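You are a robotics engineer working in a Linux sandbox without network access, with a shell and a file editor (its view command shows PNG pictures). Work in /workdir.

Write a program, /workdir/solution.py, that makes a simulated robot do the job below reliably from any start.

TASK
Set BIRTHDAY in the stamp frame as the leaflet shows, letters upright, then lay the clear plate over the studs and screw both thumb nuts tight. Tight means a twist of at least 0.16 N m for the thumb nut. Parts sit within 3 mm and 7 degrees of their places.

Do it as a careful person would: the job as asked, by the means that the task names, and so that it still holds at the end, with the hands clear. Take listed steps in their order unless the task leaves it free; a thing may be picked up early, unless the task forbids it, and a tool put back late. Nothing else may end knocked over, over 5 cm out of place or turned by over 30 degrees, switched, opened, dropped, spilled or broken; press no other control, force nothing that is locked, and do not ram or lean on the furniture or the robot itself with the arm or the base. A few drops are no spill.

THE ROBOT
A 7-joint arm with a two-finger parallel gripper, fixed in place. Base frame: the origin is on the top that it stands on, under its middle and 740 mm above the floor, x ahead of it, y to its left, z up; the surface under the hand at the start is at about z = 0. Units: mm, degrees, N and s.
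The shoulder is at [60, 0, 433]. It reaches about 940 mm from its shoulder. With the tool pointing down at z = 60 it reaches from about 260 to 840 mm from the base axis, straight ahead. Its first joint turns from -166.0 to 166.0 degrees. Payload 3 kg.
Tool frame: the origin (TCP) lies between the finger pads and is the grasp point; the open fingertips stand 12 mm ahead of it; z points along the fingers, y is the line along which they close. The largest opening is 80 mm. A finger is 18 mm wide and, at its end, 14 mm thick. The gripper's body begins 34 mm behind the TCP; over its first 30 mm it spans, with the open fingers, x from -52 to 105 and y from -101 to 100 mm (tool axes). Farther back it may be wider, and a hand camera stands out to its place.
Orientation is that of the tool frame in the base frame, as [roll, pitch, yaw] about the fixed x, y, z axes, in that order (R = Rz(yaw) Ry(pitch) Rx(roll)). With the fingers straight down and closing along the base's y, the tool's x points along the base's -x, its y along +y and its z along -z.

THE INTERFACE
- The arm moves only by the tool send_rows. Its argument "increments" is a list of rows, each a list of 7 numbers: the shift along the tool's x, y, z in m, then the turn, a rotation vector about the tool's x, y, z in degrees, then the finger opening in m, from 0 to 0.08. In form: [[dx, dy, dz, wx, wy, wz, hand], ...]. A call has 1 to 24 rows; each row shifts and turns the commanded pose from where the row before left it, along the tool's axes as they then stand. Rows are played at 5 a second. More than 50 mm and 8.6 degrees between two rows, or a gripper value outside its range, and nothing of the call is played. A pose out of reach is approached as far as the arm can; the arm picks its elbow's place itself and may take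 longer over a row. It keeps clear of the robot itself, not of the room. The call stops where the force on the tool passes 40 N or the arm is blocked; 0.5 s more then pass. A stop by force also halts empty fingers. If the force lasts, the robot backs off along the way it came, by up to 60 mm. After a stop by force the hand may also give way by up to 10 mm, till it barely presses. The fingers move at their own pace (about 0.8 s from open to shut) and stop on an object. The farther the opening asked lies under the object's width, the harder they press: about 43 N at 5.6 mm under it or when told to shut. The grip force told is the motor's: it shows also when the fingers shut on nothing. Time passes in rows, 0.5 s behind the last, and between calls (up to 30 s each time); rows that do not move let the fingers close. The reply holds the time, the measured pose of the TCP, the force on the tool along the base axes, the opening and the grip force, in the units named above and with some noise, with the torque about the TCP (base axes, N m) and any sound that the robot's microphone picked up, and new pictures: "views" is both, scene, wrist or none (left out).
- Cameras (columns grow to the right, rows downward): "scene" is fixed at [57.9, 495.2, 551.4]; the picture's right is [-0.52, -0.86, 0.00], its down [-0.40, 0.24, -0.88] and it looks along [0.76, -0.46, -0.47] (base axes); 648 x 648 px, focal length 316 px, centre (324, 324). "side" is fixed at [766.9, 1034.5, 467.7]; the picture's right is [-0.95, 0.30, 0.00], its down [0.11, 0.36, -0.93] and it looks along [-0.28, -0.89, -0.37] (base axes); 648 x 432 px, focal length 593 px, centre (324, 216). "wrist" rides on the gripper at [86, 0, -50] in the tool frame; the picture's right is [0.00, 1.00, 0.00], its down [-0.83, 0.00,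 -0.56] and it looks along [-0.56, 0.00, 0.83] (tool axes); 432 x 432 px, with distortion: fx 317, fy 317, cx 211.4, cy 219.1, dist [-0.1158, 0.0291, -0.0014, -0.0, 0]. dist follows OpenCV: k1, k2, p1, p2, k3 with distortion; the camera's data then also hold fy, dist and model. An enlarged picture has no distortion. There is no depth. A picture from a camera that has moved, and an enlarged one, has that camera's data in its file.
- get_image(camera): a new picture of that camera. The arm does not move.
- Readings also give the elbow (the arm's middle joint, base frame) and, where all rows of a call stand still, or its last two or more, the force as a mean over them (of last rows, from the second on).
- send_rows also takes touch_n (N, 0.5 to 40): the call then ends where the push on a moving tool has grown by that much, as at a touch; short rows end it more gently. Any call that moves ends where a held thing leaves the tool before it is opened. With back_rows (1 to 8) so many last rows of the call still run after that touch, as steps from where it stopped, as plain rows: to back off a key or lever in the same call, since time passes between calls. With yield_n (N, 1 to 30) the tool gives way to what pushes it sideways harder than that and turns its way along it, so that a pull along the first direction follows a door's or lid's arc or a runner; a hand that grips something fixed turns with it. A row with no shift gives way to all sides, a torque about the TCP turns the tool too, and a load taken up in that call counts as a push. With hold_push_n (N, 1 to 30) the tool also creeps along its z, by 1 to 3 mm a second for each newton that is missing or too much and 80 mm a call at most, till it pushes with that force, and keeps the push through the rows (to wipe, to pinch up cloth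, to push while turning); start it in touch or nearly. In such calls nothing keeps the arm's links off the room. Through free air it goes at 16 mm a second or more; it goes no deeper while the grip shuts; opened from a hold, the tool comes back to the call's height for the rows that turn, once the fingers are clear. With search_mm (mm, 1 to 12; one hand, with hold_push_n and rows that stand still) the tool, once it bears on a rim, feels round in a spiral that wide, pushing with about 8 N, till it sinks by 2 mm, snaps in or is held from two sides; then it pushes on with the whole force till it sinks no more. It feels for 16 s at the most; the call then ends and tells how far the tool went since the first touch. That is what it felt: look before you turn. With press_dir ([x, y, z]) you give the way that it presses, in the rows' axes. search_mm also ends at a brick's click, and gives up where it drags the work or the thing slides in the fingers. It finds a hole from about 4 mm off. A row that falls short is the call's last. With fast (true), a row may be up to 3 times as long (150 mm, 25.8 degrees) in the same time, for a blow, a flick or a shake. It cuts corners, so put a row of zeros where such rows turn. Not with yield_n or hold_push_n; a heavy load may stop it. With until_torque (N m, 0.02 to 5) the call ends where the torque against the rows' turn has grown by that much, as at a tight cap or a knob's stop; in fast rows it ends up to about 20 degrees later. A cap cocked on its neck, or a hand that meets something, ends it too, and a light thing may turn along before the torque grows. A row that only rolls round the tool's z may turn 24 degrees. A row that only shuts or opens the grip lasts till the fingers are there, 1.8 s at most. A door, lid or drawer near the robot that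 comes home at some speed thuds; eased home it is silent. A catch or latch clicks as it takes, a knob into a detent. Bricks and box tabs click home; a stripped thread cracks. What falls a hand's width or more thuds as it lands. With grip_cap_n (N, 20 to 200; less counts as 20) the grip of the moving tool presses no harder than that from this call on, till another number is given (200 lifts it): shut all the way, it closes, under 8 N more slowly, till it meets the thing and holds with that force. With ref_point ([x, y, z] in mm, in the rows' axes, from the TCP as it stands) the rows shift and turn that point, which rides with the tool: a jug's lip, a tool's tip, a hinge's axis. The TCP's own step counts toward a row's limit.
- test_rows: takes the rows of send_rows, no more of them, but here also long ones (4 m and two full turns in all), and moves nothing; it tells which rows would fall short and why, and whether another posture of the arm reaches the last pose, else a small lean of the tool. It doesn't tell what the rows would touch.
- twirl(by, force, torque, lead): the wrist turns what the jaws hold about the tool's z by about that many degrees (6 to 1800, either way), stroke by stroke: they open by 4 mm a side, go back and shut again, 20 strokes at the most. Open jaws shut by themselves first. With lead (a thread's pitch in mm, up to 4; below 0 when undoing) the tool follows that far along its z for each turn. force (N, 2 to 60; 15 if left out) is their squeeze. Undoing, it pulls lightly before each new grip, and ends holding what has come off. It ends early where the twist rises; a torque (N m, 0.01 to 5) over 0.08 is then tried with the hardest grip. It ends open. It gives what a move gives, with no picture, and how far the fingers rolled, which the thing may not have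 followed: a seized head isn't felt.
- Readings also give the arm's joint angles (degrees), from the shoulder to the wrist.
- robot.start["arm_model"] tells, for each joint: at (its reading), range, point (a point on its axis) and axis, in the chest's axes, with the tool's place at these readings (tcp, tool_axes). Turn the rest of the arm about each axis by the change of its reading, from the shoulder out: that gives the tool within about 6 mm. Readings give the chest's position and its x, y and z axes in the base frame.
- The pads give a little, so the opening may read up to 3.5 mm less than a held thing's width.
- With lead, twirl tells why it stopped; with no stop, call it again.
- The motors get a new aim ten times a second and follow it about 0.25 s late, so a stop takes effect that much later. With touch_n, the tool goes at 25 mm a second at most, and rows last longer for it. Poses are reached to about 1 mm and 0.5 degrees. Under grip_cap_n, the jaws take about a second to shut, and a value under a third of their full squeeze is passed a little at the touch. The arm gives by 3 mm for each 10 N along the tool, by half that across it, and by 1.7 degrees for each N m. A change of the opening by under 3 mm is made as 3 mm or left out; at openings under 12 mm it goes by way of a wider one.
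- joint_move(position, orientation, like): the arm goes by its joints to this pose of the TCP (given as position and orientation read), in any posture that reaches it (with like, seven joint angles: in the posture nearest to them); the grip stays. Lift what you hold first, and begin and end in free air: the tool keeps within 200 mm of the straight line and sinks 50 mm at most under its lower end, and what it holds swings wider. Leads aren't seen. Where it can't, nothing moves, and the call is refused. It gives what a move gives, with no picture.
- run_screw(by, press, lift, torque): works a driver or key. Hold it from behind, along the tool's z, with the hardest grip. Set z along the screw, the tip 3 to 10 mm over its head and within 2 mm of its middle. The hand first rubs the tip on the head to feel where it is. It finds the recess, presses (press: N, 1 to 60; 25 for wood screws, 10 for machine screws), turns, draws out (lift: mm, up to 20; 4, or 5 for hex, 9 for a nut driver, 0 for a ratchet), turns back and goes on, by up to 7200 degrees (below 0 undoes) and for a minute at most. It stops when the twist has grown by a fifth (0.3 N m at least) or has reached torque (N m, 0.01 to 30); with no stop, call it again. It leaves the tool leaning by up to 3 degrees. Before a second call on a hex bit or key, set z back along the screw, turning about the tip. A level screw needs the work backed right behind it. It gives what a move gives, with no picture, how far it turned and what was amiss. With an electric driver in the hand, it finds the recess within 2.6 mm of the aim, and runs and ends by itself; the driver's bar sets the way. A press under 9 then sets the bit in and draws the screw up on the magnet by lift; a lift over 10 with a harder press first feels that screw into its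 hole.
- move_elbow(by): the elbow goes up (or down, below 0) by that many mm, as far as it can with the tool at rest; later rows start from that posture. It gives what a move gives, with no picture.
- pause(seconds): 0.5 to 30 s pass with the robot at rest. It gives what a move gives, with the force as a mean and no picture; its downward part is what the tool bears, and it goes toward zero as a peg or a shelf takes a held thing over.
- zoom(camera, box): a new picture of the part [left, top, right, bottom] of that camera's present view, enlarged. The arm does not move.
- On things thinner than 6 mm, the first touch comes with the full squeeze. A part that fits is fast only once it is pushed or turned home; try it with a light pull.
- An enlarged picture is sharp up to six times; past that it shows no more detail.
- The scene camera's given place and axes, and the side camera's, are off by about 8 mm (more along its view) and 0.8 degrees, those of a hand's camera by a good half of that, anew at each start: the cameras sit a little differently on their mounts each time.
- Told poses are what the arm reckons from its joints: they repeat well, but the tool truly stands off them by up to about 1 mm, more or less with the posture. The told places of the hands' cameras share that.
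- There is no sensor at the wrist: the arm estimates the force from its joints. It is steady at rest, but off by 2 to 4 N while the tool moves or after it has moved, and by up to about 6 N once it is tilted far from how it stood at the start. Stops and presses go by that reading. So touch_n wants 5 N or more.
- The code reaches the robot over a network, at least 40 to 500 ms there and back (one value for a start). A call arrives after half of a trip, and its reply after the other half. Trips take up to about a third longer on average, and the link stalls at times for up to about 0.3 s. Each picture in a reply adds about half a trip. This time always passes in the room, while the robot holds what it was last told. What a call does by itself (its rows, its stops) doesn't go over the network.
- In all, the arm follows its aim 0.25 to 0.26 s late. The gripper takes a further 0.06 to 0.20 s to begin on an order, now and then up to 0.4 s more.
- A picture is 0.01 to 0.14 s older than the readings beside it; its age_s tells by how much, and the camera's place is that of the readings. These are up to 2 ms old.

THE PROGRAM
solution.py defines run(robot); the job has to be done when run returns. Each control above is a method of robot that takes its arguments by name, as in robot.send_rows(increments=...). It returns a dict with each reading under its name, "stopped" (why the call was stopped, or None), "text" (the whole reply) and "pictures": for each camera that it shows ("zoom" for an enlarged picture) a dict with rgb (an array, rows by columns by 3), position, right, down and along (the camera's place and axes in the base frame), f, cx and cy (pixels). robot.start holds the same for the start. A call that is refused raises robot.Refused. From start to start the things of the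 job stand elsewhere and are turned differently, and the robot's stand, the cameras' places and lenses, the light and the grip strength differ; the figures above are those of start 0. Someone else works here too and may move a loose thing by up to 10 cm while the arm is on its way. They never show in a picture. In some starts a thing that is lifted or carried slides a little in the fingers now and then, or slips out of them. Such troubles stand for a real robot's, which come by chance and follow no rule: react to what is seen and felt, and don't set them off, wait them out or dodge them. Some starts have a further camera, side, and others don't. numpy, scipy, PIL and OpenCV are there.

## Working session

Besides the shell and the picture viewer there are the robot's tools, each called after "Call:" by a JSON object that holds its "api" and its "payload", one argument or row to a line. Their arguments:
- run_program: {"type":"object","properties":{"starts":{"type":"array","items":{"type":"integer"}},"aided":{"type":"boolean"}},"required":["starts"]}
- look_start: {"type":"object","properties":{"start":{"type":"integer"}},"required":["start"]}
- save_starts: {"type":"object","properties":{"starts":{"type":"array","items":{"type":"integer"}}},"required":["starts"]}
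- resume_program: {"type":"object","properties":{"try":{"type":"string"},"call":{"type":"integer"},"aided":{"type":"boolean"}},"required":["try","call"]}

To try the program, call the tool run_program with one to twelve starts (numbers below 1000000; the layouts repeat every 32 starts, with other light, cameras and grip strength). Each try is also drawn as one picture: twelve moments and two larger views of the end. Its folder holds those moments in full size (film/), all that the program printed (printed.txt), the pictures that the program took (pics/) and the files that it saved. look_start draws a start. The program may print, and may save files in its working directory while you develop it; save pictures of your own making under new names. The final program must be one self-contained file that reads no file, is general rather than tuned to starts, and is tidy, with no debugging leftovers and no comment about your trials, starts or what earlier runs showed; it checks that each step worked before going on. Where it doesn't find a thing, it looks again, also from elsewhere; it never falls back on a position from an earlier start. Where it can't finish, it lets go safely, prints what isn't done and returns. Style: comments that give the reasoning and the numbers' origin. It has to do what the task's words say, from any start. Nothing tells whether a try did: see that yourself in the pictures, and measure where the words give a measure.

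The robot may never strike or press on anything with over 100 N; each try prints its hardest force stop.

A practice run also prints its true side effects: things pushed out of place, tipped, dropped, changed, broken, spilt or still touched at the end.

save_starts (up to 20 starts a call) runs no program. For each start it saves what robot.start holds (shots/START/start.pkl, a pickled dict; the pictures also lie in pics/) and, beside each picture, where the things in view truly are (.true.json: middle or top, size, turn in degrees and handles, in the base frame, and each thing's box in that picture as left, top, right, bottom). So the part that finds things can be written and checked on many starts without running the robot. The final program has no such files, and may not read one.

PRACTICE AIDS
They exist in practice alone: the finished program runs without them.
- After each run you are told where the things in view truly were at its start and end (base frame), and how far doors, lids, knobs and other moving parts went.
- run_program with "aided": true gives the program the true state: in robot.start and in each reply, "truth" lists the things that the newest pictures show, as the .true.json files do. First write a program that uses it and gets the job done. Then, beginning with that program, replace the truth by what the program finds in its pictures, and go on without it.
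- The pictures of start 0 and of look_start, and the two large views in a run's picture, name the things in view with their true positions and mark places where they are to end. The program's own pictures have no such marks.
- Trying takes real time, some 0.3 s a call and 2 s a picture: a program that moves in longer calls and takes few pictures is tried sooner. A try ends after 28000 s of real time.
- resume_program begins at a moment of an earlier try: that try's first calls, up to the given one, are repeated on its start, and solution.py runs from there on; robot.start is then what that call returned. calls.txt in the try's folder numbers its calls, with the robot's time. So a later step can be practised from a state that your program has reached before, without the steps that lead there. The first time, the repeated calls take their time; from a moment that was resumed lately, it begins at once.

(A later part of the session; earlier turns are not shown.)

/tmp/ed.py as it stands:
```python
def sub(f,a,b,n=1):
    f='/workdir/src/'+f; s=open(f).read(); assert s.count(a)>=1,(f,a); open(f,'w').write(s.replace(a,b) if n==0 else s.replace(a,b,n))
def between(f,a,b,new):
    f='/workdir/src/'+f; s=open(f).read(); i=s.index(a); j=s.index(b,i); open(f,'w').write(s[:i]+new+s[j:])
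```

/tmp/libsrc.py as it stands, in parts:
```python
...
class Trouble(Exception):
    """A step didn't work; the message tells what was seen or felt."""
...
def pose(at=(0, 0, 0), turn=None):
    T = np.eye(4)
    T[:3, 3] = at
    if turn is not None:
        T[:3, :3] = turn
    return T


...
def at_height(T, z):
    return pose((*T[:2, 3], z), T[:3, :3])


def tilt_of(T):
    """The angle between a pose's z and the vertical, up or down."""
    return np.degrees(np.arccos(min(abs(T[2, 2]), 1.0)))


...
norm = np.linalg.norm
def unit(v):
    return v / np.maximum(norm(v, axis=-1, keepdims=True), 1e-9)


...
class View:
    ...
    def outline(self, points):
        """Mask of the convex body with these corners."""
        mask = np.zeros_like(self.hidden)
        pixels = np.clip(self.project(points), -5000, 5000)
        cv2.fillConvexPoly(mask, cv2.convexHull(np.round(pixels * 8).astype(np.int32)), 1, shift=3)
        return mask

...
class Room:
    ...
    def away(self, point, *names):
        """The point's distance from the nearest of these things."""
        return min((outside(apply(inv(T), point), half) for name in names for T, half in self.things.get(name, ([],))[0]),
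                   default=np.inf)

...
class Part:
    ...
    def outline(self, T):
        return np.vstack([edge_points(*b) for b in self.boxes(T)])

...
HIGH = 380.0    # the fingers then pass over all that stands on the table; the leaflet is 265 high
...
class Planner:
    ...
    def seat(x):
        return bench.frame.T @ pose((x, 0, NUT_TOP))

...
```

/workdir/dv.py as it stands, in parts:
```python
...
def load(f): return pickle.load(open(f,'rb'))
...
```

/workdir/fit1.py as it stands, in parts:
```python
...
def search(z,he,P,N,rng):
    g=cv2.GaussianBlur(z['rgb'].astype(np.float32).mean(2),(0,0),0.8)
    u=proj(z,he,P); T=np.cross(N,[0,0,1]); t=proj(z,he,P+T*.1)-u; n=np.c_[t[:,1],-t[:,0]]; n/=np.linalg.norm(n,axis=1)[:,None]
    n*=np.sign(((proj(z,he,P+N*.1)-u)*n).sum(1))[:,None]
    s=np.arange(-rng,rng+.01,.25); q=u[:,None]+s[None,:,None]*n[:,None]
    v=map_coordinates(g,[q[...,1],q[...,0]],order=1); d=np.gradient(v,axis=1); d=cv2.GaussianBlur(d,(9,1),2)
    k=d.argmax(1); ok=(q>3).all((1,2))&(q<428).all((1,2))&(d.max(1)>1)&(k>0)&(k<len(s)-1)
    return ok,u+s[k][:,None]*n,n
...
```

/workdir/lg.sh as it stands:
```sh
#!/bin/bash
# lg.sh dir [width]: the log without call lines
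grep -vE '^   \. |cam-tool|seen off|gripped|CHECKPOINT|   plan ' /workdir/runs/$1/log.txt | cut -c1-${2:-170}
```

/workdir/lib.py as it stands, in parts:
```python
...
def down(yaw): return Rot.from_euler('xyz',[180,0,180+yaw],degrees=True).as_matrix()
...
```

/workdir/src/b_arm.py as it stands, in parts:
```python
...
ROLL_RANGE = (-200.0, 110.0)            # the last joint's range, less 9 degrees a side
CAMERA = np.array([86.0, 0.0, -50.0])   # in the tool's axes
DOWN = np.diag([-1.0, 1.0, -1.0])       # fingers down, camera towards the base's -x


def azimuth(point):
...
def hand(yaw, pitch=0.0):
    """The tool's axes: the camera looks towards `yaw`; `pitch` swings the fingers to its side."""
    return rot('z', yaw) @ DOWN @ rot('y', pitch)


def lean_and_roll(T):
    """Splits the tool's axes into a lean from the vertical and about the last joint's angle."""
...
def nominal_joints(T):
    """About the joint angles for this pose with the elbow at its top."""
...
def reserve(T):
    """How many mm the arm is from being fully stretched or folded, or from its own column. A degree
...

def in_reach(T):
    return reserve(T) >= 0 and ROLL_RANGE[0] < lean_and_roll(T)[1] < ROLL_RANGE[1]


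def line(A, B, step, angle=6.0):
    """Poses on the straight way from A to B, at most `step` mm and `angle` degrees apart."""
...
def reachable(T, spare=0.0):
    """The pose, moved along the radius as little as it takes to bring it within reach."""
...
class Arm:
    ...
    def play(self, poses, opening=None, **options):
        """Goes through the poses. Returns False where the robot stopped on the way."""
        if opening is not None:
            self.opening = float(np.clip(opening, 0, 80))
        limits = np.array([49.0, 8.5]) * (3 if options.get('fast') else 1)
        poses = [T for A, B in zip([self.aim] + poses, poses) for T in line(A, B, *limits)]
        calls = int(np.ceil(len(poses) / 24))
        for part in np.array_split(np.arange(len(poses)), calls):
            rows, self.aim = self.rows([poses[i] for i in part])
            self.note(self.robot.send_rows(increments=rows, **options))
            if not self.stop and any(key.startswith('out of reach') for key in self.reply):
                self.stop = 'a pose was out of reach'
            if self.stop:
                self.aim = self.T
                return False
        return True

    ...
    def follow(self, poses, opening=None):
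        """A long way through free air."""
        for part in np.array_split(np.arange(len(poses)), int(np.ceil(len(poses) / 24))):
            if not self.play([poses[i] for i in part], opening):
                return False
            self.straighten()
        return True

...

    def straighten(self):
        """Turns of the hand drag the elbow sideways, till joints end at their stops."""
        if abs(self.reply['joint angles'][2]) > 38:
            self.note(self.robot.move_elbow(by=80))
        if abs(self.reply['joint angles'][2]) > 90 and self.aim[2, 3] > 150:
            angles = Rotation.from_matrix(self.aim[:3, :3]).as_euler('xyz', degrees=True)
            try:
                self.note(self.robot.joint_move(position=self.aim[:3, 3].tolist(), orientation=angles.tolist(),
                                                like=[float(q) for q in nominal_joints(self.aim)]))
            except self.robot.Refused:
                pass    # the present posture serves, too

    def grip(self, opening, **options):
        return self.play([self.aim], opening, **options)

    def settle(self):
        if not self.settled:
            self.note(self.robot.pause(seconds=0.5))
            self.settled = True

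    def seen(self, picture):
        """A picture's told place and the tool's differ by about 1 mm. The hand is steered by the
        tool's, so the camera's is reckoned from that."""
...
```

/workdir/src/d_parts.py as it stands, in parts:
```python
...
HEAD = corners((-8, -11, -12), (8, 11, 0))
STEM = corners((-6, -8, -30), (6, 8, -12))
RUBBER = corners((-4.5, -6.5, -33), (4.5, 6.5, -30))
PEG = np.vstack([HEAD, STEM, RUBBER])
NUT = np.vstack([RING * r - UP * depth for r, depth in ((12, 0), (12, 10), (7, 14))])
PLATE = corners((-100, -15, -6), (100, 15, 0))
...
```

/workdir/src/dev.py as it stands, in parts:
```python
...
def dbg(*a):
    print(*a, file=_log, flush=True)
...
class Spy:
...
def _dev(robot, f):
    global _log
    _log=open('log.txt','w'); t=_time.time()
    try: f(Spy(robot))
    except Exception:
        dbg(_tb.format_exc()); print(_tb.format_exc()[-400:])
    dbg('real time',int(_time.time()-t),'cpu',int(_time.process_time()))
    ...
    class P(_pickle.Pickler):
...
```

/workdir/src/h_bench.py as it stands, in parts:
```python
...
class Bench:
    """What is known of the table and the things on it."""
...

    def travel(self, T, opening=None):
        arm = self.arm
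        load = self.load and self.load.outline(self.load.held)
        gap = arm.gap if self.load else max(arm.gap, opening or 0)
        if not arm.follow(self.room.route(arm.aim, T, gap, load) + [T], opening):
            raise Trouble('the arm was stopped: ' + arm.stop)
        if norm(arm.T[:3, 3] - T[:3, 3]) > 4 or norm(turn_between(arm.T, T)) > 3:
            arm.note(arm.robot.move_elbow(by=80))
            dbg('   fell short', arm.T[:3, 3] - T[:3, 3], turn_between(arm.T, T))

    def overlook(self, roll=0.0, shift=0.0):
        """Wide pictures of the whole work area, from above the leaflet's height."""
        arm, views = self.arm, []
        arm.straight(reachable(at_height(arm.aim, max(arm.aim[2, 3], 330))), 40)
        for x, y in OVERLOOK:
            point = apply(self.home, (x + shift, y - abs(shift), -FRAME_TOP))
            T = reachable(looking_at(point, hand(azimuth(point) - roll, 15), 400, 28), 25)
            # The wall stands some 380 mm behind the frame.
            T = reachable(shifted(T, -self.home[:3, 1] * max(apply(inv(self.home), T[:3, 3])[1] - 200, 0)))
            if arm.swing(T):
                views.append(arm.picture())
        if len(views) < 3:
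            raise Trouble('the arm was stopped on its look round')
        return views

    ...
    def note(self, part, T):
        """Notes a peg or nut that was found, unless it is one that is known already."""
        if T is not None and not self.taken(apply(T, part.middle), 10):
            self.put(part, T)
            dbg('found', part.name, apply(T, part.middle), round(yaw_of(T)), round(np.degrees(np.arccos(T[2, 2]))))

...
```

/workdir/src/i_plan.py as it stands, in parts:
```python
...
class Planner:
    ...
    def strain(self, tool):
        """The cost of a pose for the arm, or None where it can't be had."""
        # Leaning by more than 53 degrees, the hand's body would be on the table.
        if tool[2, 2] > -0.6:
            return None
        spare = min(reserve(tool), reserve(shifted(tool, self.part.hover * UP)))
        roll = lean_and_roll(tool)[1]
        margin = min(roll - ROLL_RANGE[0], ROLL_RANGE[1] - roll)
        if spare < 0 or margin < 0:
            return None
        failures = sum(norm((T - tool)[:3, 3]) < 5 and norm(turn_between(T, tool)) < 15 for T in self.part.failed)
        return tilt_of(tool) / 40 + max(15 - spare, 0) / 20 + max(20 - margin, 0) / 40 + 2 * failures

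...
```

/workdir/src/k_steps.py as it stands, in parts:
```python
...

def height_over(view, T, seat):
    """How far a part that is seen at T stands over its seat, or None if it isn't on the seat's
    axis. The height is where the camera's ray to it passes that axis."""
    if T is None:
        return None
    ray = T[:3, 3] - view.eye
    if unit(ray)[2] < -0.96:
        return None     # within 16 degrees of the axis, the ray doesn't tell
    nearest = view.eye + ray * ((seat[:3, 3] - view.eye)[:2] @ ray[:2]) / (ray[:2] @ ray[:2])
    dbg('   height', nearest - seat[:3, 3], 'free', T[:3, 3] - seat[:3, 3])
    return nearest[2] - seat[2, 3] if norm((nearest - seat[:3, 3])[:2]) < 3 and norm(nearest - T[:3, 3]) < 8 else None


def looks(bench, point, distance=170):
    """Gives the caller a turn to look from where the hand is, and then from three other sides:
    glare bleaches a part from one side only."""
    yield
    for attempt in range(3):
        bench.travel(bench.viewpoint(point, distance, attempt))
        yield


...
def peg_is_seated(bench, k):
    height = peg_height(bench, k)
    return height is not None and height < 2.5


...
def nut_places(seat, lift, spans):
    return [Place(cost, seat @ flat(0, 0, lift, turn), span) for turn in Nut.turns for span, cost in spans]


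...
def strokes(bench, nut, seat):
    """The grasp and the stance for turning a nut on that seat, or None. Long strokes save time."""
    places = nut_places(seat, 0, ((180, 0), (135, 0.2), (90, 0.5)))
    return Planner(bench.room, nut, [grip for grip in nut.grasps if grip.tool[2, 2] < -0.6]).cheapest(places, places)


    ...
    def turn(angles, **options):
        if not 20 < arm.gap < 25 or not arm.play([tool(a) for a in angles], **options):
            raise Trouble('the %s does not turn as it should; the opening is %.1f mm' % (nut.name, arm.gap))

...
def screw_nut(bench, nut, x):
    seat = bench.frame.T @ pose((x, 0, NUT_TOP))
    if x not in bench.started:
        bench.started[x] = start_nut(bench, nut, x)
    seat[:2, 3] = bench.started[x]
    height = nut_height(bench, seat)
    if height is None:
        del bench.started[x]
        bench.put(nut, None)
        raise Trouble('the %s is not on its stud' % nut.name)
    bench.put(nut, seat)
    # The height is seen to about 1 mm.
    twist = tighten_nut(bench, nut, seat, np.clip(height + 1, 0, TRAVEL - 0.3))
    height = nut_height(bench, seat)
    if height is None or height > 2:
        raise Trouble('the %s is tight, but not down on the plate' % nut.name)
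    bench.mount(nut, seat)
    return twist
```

```bash
cd /workdir; for s in 18 29; do echo == $s; ./lg.sh 034_start$s 120 | grep -B5 -A7 "not down on" ; done; grep -n "not down" runs/034_start29/log.txt; n=$(grep -B3 "not down" runs/034_start29/log.txt | grep zoom | awk '{print $2}'); grep "^$n " runs/034_start29/truth.txt | tr ';' '\n' | grep "nut\|frame\|plate"
```

```text
== 18
   stroke left 1.30 180 open [ 1.5  3.8 -0.1] drift [1.44 1.5  0.  ]
   stroke left 0.80 180 open [0.1 0.2 0.1] drift [1.5 1.5 0. ]
   stroke left 0.30 135 open [-0.5  0.4  0.1] drift [1.5 1.5 0. ]
   snap [1.4 2.2 1.3]
   height [0.56 0.54 2.11] free [-0.06  1.17  1.13]
TROUBLE the first nut is tight, but not down on the plate
   height [0.45 0.44 2.46] free [-0.23  1.14  1.27]
STROKES span 180 lean 0 tool in part [0. 0. 1.] opening 35 cost 0.0 cpu 56
   stroke left 3.46 180 open [-1.7  0.5  0.7] drift [0. 0. 0.]
   stroke left 2.96 180 open [-1.2  0.7  0.1] drift [-0.13  0.04  0.  ]
   stroke left 2.46 180 open [-1.1  0.1  0. ] drift [-0.22  0.09  0.  ]
   stroke left 1.96 180 open [-0.7  0.4  1. ] drift [-0.3  0.1  0. ]
   stroke left 1.46 180 open [-0.9  0.3 -0.1] drift [-0.35  0.13  0.  ]
--
   stroke left 1.80 180 open [-1.1 -0.5 -0.3] drift [-0.38 -0.26  0.  ]
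   stroke left 1.30 180 open [-0.1  0.1  0.3] drift [-0.47 -0.3   0.  ]
   stroke left 0.80 180 open [-0.3  0.6 -0.4] drift [-0.47 -0.29  0.  ]
   stroke left 0.30 135 open [ 0.1 -0.1  0.6] drift [-0.5  -0.25  0.  ]
   height [-0.11 -0.4   2.11] free [-0.96 -0.17  1.11]
TROUBLE the second nut is tight, but not down on the plate
   height [-0.17 -0.64  2.51] free [-1.19 -0.36  1.19]
STROKES span 180 lean 0 tool in part [0. 0. 1.] opening 35 cost 0.0 cpu 75
   stroke left 3.51 180 open [ 1.1 -2.   0.3] drift [0. 0. 0.]
   stroke left 3.01 180 open [0.1 0.5 0.5] drift [ 0.08 -0.15  0.  ]
   stroke left 2.51 180 open [0.2 0.2 0.3] drift [ 0.09 -0.11  0.  ]
   stroke left 2.01 180 open [0.9 0.1 0.1] drift [ 0.11 -0.1   0.  ]
   stroke left 1.51 180 open [-1.1 -0.6  1.3] drift [ 0.17 -0.09  0.  ]
== 29
   stroke left 1.80 180 open [ 0.1 -0.1 -0.1] drift [-0.68 -0.32  0.  ]
   stroke left 1.30 180 open [0.1 0.  0.2] drift [-0.68 -0.33  0.  ]
   stroke left 0.80 180 open [-0.6  1.1  0.5] drift [-0.67 -0.33  0.  ]
   stroke left 0.30 120 open [-0.4  0.7 -0.3] drift [-0.71 -0.25  0.  ]
   height [-0.5  -0.49  2.21] free [-1.22  0.24  1.03]
TROUBLE the first nut is tight, but not down on the plate
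   height [-0.54 -0.53  2.02] free [-1.02 -0.03  1.15]
STROKES span 180 lean 0 tool in part [0. 0. 1.] opening 35 cost 0.0 cpu 43
   stroke left 3.02 180 open [-0.4 -2.5 -0.1] drift [0. 0. 0.]
   stroke left 2.52 180 open [-0.2 -2.2  0.2] drift [-0.03 -0.19  0.  ]
   stroke left 2.02 180 open [-0.8 -0.8  1.1] drift [-0.04 -0.35  0.  ]
   stroke left 1.52 180 open [ 0.2 -1.2  0.1] drift [-0.1  -0.41  0.  ]
   stroke left 1.02 180 open [ 0.6 -0.5  1.3] drift [-0.09 -0.5   0.  ]
573:TROUBLE the first nut is tight, but not down on the plate
 clear clamp plate [618.0, 554.0, 44.0] 44.0 0
 thumb nut [575.0, 643.0, 16.0] 146.0 0
 thumb nut [556.0, 493.0, 54.0] -132.0 0
 stamp frame [617.0, 554.0, 34.0] 45.0 0
```

```bash
cd /workdir; grep -B6 -A4 "out of reach, appr" runs/034_start2/log.txt | cut -c1-330 | head -24; echo; python - <<'E'
import re,glob,numpy as np
for d in sorted(glob.glob('runs/03[34]_start*')):
    Q=[];E=0
    for l in open(d+'/log.txt'):
        m=re.search(r' q\[([^]]*)\]',l)
        if m: Q.append([int(v) for v in m.group(1).split(',')])
        E+='out of reach, appr' in l
    Q=np.array(Q); print(d[5:],'q2max',Q[:,1].max(),'|q3|',abs(Q[:,2]).max(),'q4max',Q[:,3].max(),'|q5|',abs(Q[:,4]).max(),'q6',Q[:,5].min(),Q[:,5].max(),'q7',Q[:,6].min(),Q[:,6].max(),'oor',E,'elbow',sum('move_' in l for l in open(d+'/log.txt')),'jm',sum(' joint ' in l and '{' in l for l in open(d+'/log.txt')))
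E
```

```text
   . 14 pause 0 {'seconds': 0.5} t27.7 p[212.5, 334.9, 100.4] o[179.9, 0.0, -114.4] F[0.3, 0.0, 0.6] Mz0.0 g79.9/0.1 q[55, 23, 1, 155, -33, 1, 25]  
   . 15 zoom
   . 16 send_ 16  t31.9 p[195.7, 324.7, 108.6] o[179.9, 0.0, -24.5] F[2.2, 1.1, -0.4] Mz-0.13 g79.9/0.1 q[38, 23, 15, 154, -61, 6, -41]  
   . 17 pause 0 {'seconds': 0.5} t33.0 p[195.6, 324.7, 108.6] o[179.9, 0.0, -24.5] F[1.9, 1.2, -0.4] Mz-0.13 g79.9/0.1 q[38, 23, 15, 154, -61, 6, -41]  
   . 18 zoom
   . 19 send_ 16  t37.2 p[205.7, 327.1, 168.0] o[178.3, 9.5, 55.4] F[0.9, 0.1, -1.0] Mz-0.17 g79.9/0.0 q[-4, 19, 61, 154, -38, 31, -142]  
   . 20 move_ 0 {'by': 80} t38.6 p[205.7, 327.2, 167.6] o[178.3, 9.9, 55.3] F[0.8, 1.2, -1.2] Mz-0.05 g79.9/0.1 q[23, 10, 39, 156, -16, 26, -158]  ['out of reach, approached as far as the arm can: row 1']
   . 21 pause 0 {'seconds': 0.5} t39.8 p[205.7, 327.2, 167.6] o[178.3, 10.0, 55.4] F[1.0, 1.3, -1.1] Mz-0.04 g79.9/0.0 q[23, 10, 39, 156, -16, 26, -158]  
   . 22 zoom
   . 23 send_ 16  t43.9 p[263.1, 294.0, 191.1] o[179.9, 0.1, -24.5] F[0.7, 1.2, -0.4] Mz-0.02 g79.9/0.2 q[23, 1, 31, 163, -2, 15, -98]  
   . 24 pause 0 {'seconds': 0.5} t45.1 p[263.1, 294.0, 191.1] o[179.9, 0.1, -24.4] F[0.7, 1.2, -0.6] Mz-0.03 g79.9/0.0 q[23, 1, 31, 163, -2, 15, -98]  
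   . 25 zoom
FRAME [204.97 322.28  28.44] 89.70810925529376 mount [ 1.8  -1.51  9.3 ] [-0.1  -0.19  0.92] miss 0.0770246721120038 6
   . 26 send_ 4  t47.0 p[262.7, 293.3, 330.4] o[-180.0, 0.1, -24.4] F[0.9, 0.6, -1.1] Mz-0.19 g79.9/0.1 q[30, -27, 27, 160, 17, 46, -113]  
   . 27 send_ 14  t50.7 p[64.8, 264.9, 318.9] o[-179.9, -15.0, -91.1] F[1.1, 0.9, -0.2] Mz-0.03 g79.9/0.0 q[45, -45, 47, 164, 31, 70, -26]  
   . 28 move_ 0 {'by': 80} t52.2 p[65.2, 264.9, 319.7] o[-179.9, -15.0, -91.1] F[0.1, 1.0, 0.0] Mz-0.09 g79.9/0.1 q[71, -34, 18, 165, 11, 63, -9]  ['out of reach, approached as far as the arm can: row 1']
   . 29 pause 0 {'seconds': 0.5} t53.3 p[65.1, 264.9, 319.8] o[-179.9, -15.0, -91.1] F[0.0, 0.9, -0.2] Mz-0.09 g79.9/0.2 q[71, -34, 19, 165, 11, 63, -9]  
   . 30 get_image
   . 31 send_ 6  t55.3 p[65.8, 443.5, 319.0] o[-179.9, -14.9, -90.6] F[0.9, 0.4, 0.0] Mz0.03 g79.9/0.2 q[65, 0, 24, 134, 0, 60, 0]  
   . 32 pause 0 {'seconds': 0.5} t56.4 p[65.7, 443.1, 319.1] o[-179.9, -14.9, -90.6] F[0.7, 0.3, -0.1] Mz0.0 g79.9/0.0 q[65, 0, 24, 134, 0, 60, 0]  
--
   . 164 zoom
   fits peg D [(0.82, 81), (0.64, 99), (0.59, 77), (0.53, 90), (0.49, 90), (0.59, 78), (0.5, 98), (0.68, 82)]
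found peg D [-78.33 556.94   9.67] 14 81

033_start0 q2max 89 |q3| 60 q4max 166 |q5| 79 q6 -27 86 q7 -186 95 oor 5 elbow 5 jm 0
033_start11 q2max 98 |q3| 69 q4max 166 |q5| 138 q6 0 86 q7 -208 88 oor 4 elbow 4 jm 0
033_start12 q2max 58 |q3| 72 q4max 169 |q5| 121 q6 -18 75 q7 -189 96 oor 11 elbow 12 jm 0
033_start13 q2max 88 |q3| 39 q4max 163 |q5| 50 q6 -15 86 q7 -167 84 oor 1 elbow 1 jm 0
033_start17 q2max 83 |q3| 43 q4max 158 |q5| 64 q6 -23 86 q7 -166 78 oor 1 elbow 1 jm 0
033_start18 q2max 85 |q3| 40 q4max 156 |q5| 63 q6 -22 86 q7 -172 81 oor 1 elbow 1 jm 0
033_start19 q2max 74 |q3| 40 q4max 164 |q5| 43 q6 -8 87 q7 -167 82 oor 1 elbow 1 jm 0
033_start21 q2max 84 |q3| 43 q4max 166 |q5| 71 q6 -10 87 q7 -151 94 oor 2 elbow 2 jm 0
033_start23 q2max 80 |q3| 28 q4max 159 |q5| 63 q6 -12 86 q7 -159 70 oor 0 elbow 0 jm 0
033_start29 q2max 87 |q3| 34 q4max 151 |q5| 49 q6 -2 86 q7 -166 84 oor 0 elbow 0 jm 0
033_start4 q2max 73 |q3| 40 q4max 167 |q5| 75 q6 -24 86 q7 -148 81 oor 0 elbow 0 jm 0
033_start6 q2max 87 |q3| 40 q4max 157 |q5| 48 q6 -11 86 q7 -166 80 oor 1 elbow 1 jm 0
034_start18 q2max 86 |q3| 40 q4max 156 |q5| 66 q6 -23 87 q7 -169 85 oor 3 elbow 3 jm 0
034_start19 q2max 82 |q3| 46 q4max 164 |q5| 68 q6 -8 87 q7 -166 111 oor 3 elbow 3 jm 0
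034_start2 q2max 80 |q3| 61 q4max 165 |q5| 163 q6 -19 85 q7 -158 91 oor 5 elbow 5 jm 0
034_start20 q2max 98 |q3| 70 q4max 167 |q5| 124 q6 -15 91 q7 -164 119 oor 10 elbow 15 jm 0
034_start21 q2max 84 |q3| 46 q4max 166 |q5| 85 q6 -22 86 q7 -151 97 oor 2 elbow 3 jm 0
034_start23 q2max 81 |q3| 33 q4max 157 |q5| 70 q6 -22 86 q7 -169 83 oor 0 elbow 0 jm 0
034_start29 q2max 87 |q3| 43 q4max 151 |q5| 43 q6 -2 85 q7 -170 86 oor 0 elbow 0 jm 0
034_start3 q2max 81 |q3| 46 q4max 168 |q5| 81 q6 -22 86 q7 -182 73 oor 3 elbow 3 jm 0
034_start5 q2max 74 |q3| 54 q4max 166 |q5| 76 q6 -21 79 q7 -159 74 oor 3 elbow 4 jm 0
034_start6 q2max 86 |q3| 40 q4max 157 |q5| 47 q6 -10 86 q7 -167 81 oor 1 elbow 1 jm 0
034_start7 q2max 79 |q3| 50 q4max 166 |q5| 86 q6 -25 85 q7 -160 84 oor 5 elbow 5 jm 0
034_start9 q2max 83 |q3| 50 q4max 165 |q5| 127 q6 -15 86 q7 -175 94 oor 5 elbow 6 jm 0
```

```bash
cd /workdir; grep -B7 -A3 "TROUBLE the arm was stopped: a pose" runs/034_start2/log.txt | cut -c1-360; python - <<'E'
import pickle,glob
s=pickle.load(open('shots/0/start.pkl','rb')); print(s['arm_model'])
E
```

```text
   fits peg D [(0.82, 81), (0.64, 99), (0.59, 77), (0.53, 90), (0.49, 90), (0.59, 78), (0.5, 98), (0.68, 82)]
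found peg D [-78.33 556.94   9.67] 14 81
MOVE peg D stage cost 2.3 width 16 tool in part [0.   4.   0.93] lean 50 29 start 1.3 end 0.7 place 0.0 cpu 26
   . 165 send_ 18  t237.2 p[-65.2, 521.7, 119.9] o[-178.8, 17.6, -72.7] F[1.4, 0.6, -0.2] Mz-0.21 g28.4/0.0 q[100, 33, -4, 133, -45, -6, 35]  
   . 166 send_ 18  t243.6 p[-58.1, 482.8, 99.5] o[-144.1, -17.4, 35.7] F[1.1, 0.8, 1.0] Mz-0.01 g28.4/0.1 q[40, 53, 49, 134, -154, 33, -4]  
   . 167 move_ 0 {'by': 80} t245.0 p[-58.3, 482.9, 99.2] o[-144.0, -17.2, 35.5] F[2.2, -0.1, 1.1] Mz0.0 g28.4/0.0 q[64, 38, 32, 131, -163, 25, 24]  ['out of reach, approached as far as the arm can: row 1']
   . 168 send_ 17  t247.5 p[-59.7, 485.6, 93.5] o[-158.0, -42.0, 72.2] F[0.5, 0.1, -0.1] Mz-0.13 g28.4/0.0 q[19, 80, 57, 137, -163, 46, -66]  ['out of reach, approached as far as the arm can: row 9 (row 9: joint 5 at its end (1 is at the shoulder); short by 2.0 mm and 4.0 degrees)']
TROUBLE the arm was stopped: a pose was out of reach
   . 169 send_ 1  t248.3 p[-59.9, 485.5, 93.3] o[-158.0, -42.0, 72.1] F[0.5, 0.1, -0.3] Mz-0.12 g28.4/0.1 q[19, 80, 57, 137, -163, 46, -66]  
   . 170 send_ 1  t249.1 p[-60.1, 485.6, 103.1] o[-158.0, -42.0, 72.1] F[0.9, -0.2, -1.0] Mz-0.17 g28.4/0.1 q[19, 78, 58, 138, -162, 46, -66]  
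MOVE peg D stage cost 0.3 width 16 tool in part [ 0.    7.88 -4.61] lean 0 0 start 0.0 end 0.0 place 0.0 cpu 29
{'at': [-33.45, 9.6, 14.98, 136.89, -4.45, 33.92, -14.96], 'range': [[-164.0, 164.0], [-99.0, 99.0], [-164.0, 164.0], [6.0, 174.0], [-164.0, 164.0], [-33.0, 179.0], [-209.0, 119.0]], 'point': [[60.0, 0.0, 0.0], [60.0, 0.0, 0.0], [104.0, -29.0, 311.6], [181.3, -54.6, 298.3], [452.5, -133.8, 25.6], [452.5, -133.8, 25.6], [537.5, -156.6, -81.5]], 'axis': [[0.0, 0.0, 1.0], [0.5512, 0.8344, 0.0], [0.1391, -0.0919, 0.986], [0.3199, 0.9465, 0.0431], [0.539, -0.1444, -0.8299], [0.2585, 0.966, -0.0002], [-0.0001, -0.0002, -1.0]], 'slides': [False, False, False, False, False, False, False], 'tcp': [537.5, -156.6, -181.5], 'tool_axes': [[-1.0, 0.0004, 0.0001], [0.0004, 1.0, -0.0002], [-0.0001, -0.0002, -1.0]]}
```

```bash
cd /workdir; ./lg.sh 034_start18 150 | grep -B12 -A12 "peg D is not seated"; n=$(grep -B3 "peg D is not seated" runs/034_start18/log.txt | grep zoom | tail -1| awk '{print $2}'); grep "^$n " runs/034_start18/truth.txt | tr ';' '\n' | grep "blue l\|frame"; echo; ./lg.sh 033_start17 150 | grep -B12 -A12 "peg Y is not seated"; n=$(grep -B3 "peg Y is not seated" runs/033_start17/log.txt | grep zoom | tail -1| awk '{print $2}'); grep "^$n " runs/033_start17/truth.txt | tr ';' '\n' | grep "pink l\|frame"; echo;  ./lg.sh 034_start19 150 | grep -B6 -A6 "slid too far"
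```

```text
MOVE frame final cost 2.6 width 44 tool in part [24.1   0.    9.05] lean 19 19 start 0.5 end 1.0 place 0.0 cpu 39
   word [0, 1, 2, 3, 4] seen 33.9 scale 1.001 [596.73 201.25  33.  ]
   wall [599.1 604.9  49.4] [-0.5, 1.0, -0.6] True
   wall [601.7 602.6  49.1] [-5.7, 3.3, -1.4] False
   corner [0.11 3.91 4.55]
   lowered 0.33600279790103116 [-3.7, 0.0, 1.1]
   word [0, 1, 2, 3, 4] seen 41.8 scale 1.014 [617.23 623.68  41.  ]
MOVE peg D final cost 1.7 width 22 tool in part [5.09 0.   0.66] lean 19 19 start 0.5 end 1.1 place 0.6 cpu 41
   held peg D across -0.01 y -0.07 ray -1.40 pivot 2.8 met 0.95 
   frame at 25.5 [0.89 0.94 0.  ] -0.01 met 0.88
   feel (0, 0) before [0.33 0.25 0.2 ] after [-0.37 -0.05] depth 15.8 [0.4, -1.1, 0.7]
   height [ 0.28 -0.29  2.82] free [-0.19 -0.75  1.39]
TROUBLE the peg D is not seated
found peg D [598.4  606.39  21.5 ] -135 0
MOVE peg D final cost 2.4 width 22 tool in part [6.58 0.   3.31] lean 19 19 start 0.8 end 0.8 place 0.0 cpu 43
   held peg D across -0.16 y -0.04 ray -0.66 pivot 1.2 met 0.96 
   frame at 25.5 [2.42 0.8  0.  ] -0.06 met 0.87
   feel (0, 0) before [ 0.41  0.54 -0.1 ] after [0.31 0.94] depth 19.5 [1.4, 2.0, 1.4]
   height [ 0.44 -0.45  2.45] free [ 0.12 -0.75  1.45]
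SOCKET 6 0.3
MOVE peg A final cost 1.2 width 22 tool in part [ 3.85 -0.    1.44] lean 10 10 start 0.3 end 0.9 place 0.6 cpu 45
   held peg A across -0.07 y 0.11 ray -1.83 pivot 0.4 met 0.90 
   frame at 42.5 [0.27 0.26 0.  ] 0.13 met 0.84
   feel (0, 0) before [-0.27  0.71  0.1 ] after [-0.17  0.61] depth 15.7 [0.1, 0.0, 0.8]
   height [-0.14  0.14  0.19] free [-0.59 -0.29  0.76]
 blue letter peg [598.0, 605.0, 25.0] -135.0 0
 stamp frame [617.0, 623.0, 34.0] -135.0 0

SOCKET 6 1.4
MOVE peg A final cost 2.2 width 22 tool in part [-0.39  0.    2.37] lean 19 19 start 0.5 end 1.6 place 0.6 cpu 28
   held peg A across 1.05 y -0.08 ray 0.80 pivot 0.2 met 0.93 
   frame at 42.5 [-0.48  0.31  0.  ] -0.00 met 0.76
   feel (0, 0) before [-0.08 -0.16 -0.03] after [0.12 0.24] depth 15.2 [0.3, 0.9, 0.2]
   height [0.02 0.62 0.81] free [-0.16  0.63  0.4 ]
SOCKET 7 1.8
MOVE peg Y final cost 2.7 width 22 tool in part [-1.83  0.    2.18] lean 30 29 start 0.8 end 1.8 place 0.6 cpu 31
   held peg Y across -0.03 y 0.03 ray 0.84 pivot 0.5 met 1.00 
   frame at 59.5 [-0.49  0.49  0.  ] -0.01 met 0.73
   feel (0, 0) before [-0.21  0.05 -0.23] after [-0.71 -0.45] depth 15.1 [1.7, -0.3, 0.6]
   height [0.01 0.33 2.73] free [-1.19  0.38 -1.4 ]
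TROUBLE the peg Y is not seated
found peg Y [886.16 155.99  41.  ] 0 0
MOVE peg Y stage cost 2.8 width 22 tool in part [-2.9   0.    5.03] lean 29 29 start 1.2 end 0.7 place 0.0 cpu 35
   held peg Y across -0.04 y 0.05 ray 1.71 pivot 1.6 met 1.00 
MOVE peg Y final cost 2.7 width 22 tool in part [-1.83  0.    2.18] lean 29 29 start 0.7 end 1.8 place 0.6 cpu 36
   held peg Y across 0.12 y 0.00 ray 1.23 pivot 1.1 met 1.00 
   frame at 59.5 [-0.44  0.14  0.  ] 0.00 met 0.73
   feel (0, 0) before [0.33 0.31 0.67] after [0.03 0.21] depth 16.4 [-0.1, 1.8, 0.1]
   height [0.03 0.67 1.06] free [-0.65  0.7  -1.25]
   height [ 0.01 -0.04  0.68] free [-0.02 -0.04  0.73]
   height [-0.06  0.36 -0.29] free [ 0.35  0.42 -0.98]
   height [-0.05  0.37  0.12] free [-0.05  0.37  0.11]
   height [-0.01  0.07 -0.16] free [-0.38  0.03  0.3 ]
 pink letter peg [887.0, 155.0, 25.0] 0.0 0
 stamp frame [827.0, 155.0, 34.0] 0.0 0

   frame at -59.5 [ 0.13 -0.03  0.  ] -0.02 met 0.99
   feel (0, 0) before [-0.04  0.07  0.1 ] after [0.46 0.47] depth 20.3 [0.0, -0.7, 2.7]
   height [-0.01  0.24 -0.43] free [1.12 0.29 0.87]
SOCKET 1 0.0
MOVE peg I final cost 0.1 width 22 tool in part [ 2.5 -0.   2. ] lean 0 0 start 0.0 end 0.0 place 0.0 cpu 18
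   held peg I across -0.04 y -0.28 ray -4.48 pivot -1.9 met 0.92 SLID
TROUBLE the peg I has slid too far in the fingers
   held peg I across 0.11 y 0.24 ray 0.82 pivot 4.2 met 0.88 SLID
MOVE peg I final cost 0.1 width 22 tool in part [2.5 0.  2. ] lean 0 0 start 0.0 end 0.0 place 0.0 cpu 20
   held peg I across -0.79 y -0.03 ray -0.78 pivot 1.5 met 0.90 
   frame at -42.5 [0.85 0.3  0.  ] 0.00 met 0.83
   feel (0, 0) before [-0.3  -0.25 -0.2 ] after [0.3  0.05] depth 20.3 [-1.2, 2.3, -0.4]
   height [ 0.   -0.02  1.74] free [1.22 0.04 0.29]
```

```bash
cd /workdir; PYTHONPATH=/tmp:$PYTHONPATH python - <<'E'
from ed import *
f='k_steps.py'
between(f,'def height_over(','def looks(','''def height_over(view, T, seat):
    """How far a part that is seen at T stands over its seat, or None if it isn't on the seat's axis.

    Its seen size tells that, and so does the point where the camera's ray to it passes the axis.
    Each may be 2.5 mm off; their mean is good to 2."""
    if T is None:
        return None
    ray = T[:3, 3] - view.eye
    if unit(ray)[2] < -0.96:
        return None     # within 16 degrees of the axis, the ray doesn't tell
    nearest = view.eye + ray * ((seat[:3, 3] - view.eye)[:2] @ ray[:2]) / (ray[:2] @ ray[:2])
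    dbg('   height', nearest - seat[:3, 3], 'free', T[:3, 3] - seat[:3, 3])
    if norm((nearest - seat[:3, 3])[:2]) > 3 or norm(nearest - T[:3, 3]) > 8:
        return None
    return (nearest[2] + T[2, 3]) / 2 - seat[2, 3]


''')
sub(f,"return height is not None and height < 2.5","return height is not None and height < 3.2")
sub(f,"if height is None or height > 2:","if height is None or height > 3.2:")
sub(f,'''    places = nut_places(seat, 0, ((180, 0), (135, 0.2), (90, 0.5)))
''','''    spans = ((90, 0.5), (135, 0.2), (180, 0))
    # Where the wrist is about straight, the forearm takes half of each roll, and has less room for it.
    straight = abs(nominal_joints(pose(seat[:3, 3], hand(0)))[5]) < 15
    places = nut_places(seat, 0, spans[:1] if straight else spans)
''')
f='b_arm.py'
sub(f,'''def in_reach(T):
    return reserve(T) >= 0 and ROLL_RANGE[0] < lean_and_roll(T)[1] < ROLL_RANGE[1]


''','')
sub(f,"self.stop = 'a pose was out of reach'","self.stop = OUT_OF_REACH")
sub(f,"DOWN = np.diag([-1.0, 1.0, -1.0])       # fingers down, camera towards the base's -x\n","DOWN = np.diag([-1.0, 1.0, -1.0])       # fingers down, camera towards the base's -x\nOUT_OF_REACH = 'a pose was out of reach'\n")
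between(f,'    def straighten(','    def grip(','''    def straighten(self):
        """Turns of the hand drag the elbow sideways, till joints end at their stops."""
        if abs(self.reply['joint angles'][2]) > 38:
            self.note(self.robot.move_elbow(by=80))

    @property
    def twisted(self):
        """Where the wrist is about straight, rolls of the hand go into the forearm and stay there."""
        angles = self.reply['joint angles']
        return abs(angles[2]) > 80 or abs(angles[4]) > (80 if tilt_of(self.T) < 10 else 125)

    def untwist(self, T):
        """Goes to the pose in the plain posture. The hand may swing 200 mm aside and 50 mm down."""
        angles = Rotation.from_matrix(T[:3, :3]).as_euler('xyz', degrees=True)
        try:
            self.note(self.robot.joint_move(position=T[:3, 3].tolist(), orientation=angles.tolist(),
                                            like=[float(q) for q in nominal_joints(T)]))
            self.aim = self.T
        except self.robot.Refused:
            pass    # the present posture may serve, too

''')
f='h_bench.py'
between(f,'    def travel(','    def overlook(','''    def travel(self, T, opening=None):
        """Takes the hand to the pose by a clear way, and in a posture that leaves it room to turn."""
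        arm = self.arm
        load = self.load and self.load.outline(self.load.held)
        gap = arm.gap if self.load else max(arm.gap, opening or 0)
        arrived = arm.follow(self.room.route(arm.aim, T, gap, load) + [T], opening)
        if arm.twisted if arrived else arm.stop == OUT_OF_REACH:
            dbg('UNTWIST', arm.reply['joint angles'])
            height = 190 if min(self.room.away(P[:3, 3], 'leaflets') for P in (arm.T, T)) > 300 else HIGH
            if arm.straight(reachable(at_height(arm.aim, max(arm.aim[2, 3], height))), 30) or arm.T[2, 3] > height - 40:
                arm.untwist(reachable(at_height(T, max(T[2, 3], height))))
            arrived = arm.follow(self.room.route(arm.aim, T, gap, load) + [T], opening)
        if not arrived:
            raise Trouble('the arm was stopped: ' + arm.stop)

''')
f='i_plan.py'
sub(f,'''        return tilt_of(tool) / 40 + max(15 - spare, 0) / 20''','''        # Leaning with the wrist straight or bent back, the forearm may spin round to its stop.
        lean = tilt_of(tool) * (1 if nominal_joints(tool)[5] > 10 else 1.6)
        return lean / 40 + max(15 - spare, 0) / 20''')
sub('d_parts.py',"PEG = np.vstack([HEAD, STEM, RUBBER])\n","")
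E
cat > src/x_stress.py <<'E'

# dev only: lets parts fall on their way, as the real slips do
import random as _random
_run=run
_travel=Bench.travel
_drops=collections.Counter()
def _dropping(self,T,opening=None):
    arm=self.arm; part=self.load
    if part is not None and part is not self.frame and getattr(part,'fresh',False):
        part.fresh=False
        if _drops[part.name]<1 and sum(_drops.values())<5 and _random.random()<(0.7 if part is self.plate else 0.45):
            _drops[part.name]+=1
            route=self.room.route(arm.aim,T,arm.gap,part.outline(part.held))+[T]
            k=min(len(route),_random.choice([3,4,5,6,8,11,30]))
            arm.play(route[:k])
            n=min(len(route)-k,3)
            if n: arm.play(route[k:k+n],part.width+12)
            else: arm.grip(part.width+12)
            arm.grip(0)
            dbg('FORCED DROP',part.name,arm.T[:3,3],k,len(route))
            raise Trouble('forced drop')
    return _travel(self,T,opening)
Bench.travel=_dropping
_pick=pick
def pick(bench,part,move):
    _pick(bench,part,move); part.fresh=True
def run(robot):
    _random.seed(int(robot.start['pictures']['wrist']['rgb'].sum()))
    _dev(robot,_run)
E
./build.sh x_stress; python chk.py | tail -3; python /tmp/f5.py | grep -c True
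```

```text
undefined []
unused ['SOCKET_SIZE', 'auto_restore']
unused methods []
9
```

```bash
cd /workdir && ls && cat build.sh && cat src/x_stress.py && wc -l src/*.py solution.py && tail -5 solution.py
```

```text
__pycache__
build.sh
chk.py
dv.py
fit1.py
fit2.py
he0.npy
lg.sh
lib.py
mkres.sh
mont.py
pics
resume.txt
runs
shots
solution.py
src
src_bak_0100
src_bak_034
src_bak_2300
start0
tab.py
tab.txt
truth.py
#!/bin/bash
# build.sh x_file : dev build
cd /workdir; cat src/[a-m]_*.py src/dev.py src/$1.py > solution.py; python3 -c "import ast;ast.parse(open('solution.py').read())"

# dev only: lets parts fall on their way, as the real slips do
import random as _random
_run=run
_travel=Bench.travel
_drops=collections.Counter()
def _dropping(self,T,opening=None):
    arm=self.arm; part=self.load
    if part is not None and part is not self.frame and getattr(part,'fresh',False):
        part.fresh=False
        if _drops[part.name]<1 and sum(_drops.values())<5 and _random.random()<(0.7 if part is self.plate else 0.45):
            _drops[part.name]+=1
            route=self.room.route(arm.aim,T,arm.gap,part.outline(part.held))+[T]
            k=min(len(route),_random.choice([3,4,5,6,8,11,30]))
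            arm.play(route[:k])
            n=min(len(route)-k,3)
            if n: arm.play(route[k:k+n],part.width+12)
            else: arm.grip(part.width+12)
            arm.grip(0)
            dbg('FORCED DROP',part.name,arm.T[:3,3],k,len(route))
            raise Trouble('forced drop')
    return _travel(self,T,opening)
Bench.travel=_dropping
_pick=pick
def pick(bench,part,move):
    _pick(bench,part,move); part.fresh=True
def run(robot):
    _random.seed(int(robot.start['pictures']['wrist']['rgb'].sum()))
    _dev(robot,_run)
   269 src/a_base.py
   299 src/b_arm.py
   172 src/c_frame.py
   248 src/d_parts.py
    55 src/dev.py
   184 src/e_room.py
   248 src/f_kinds.py
    69 src/g_start.py
   311 src/h_bench.py
   142 src/i_plan.py
   152 src/j_handle.py
   289 src/k_steps.py
    56 src/l_turn.py
    80 src/m_run.py
     3 src/x_all.py
     9 src/x_p1.py
    10 src/x_s2.py
    29 src/x_stress.py
    34 src/x_survey.py
     9 src/x_t.py
  2603 solution.py
  5271 total
def pick(bench,part,move):
    _pick(bench,part,move); part.fresh=True
def run(robot):
    _random.seed(int(robot.start['pictures']['wrist']['rgb'].sum()))
    _dev(robot,_run)
```

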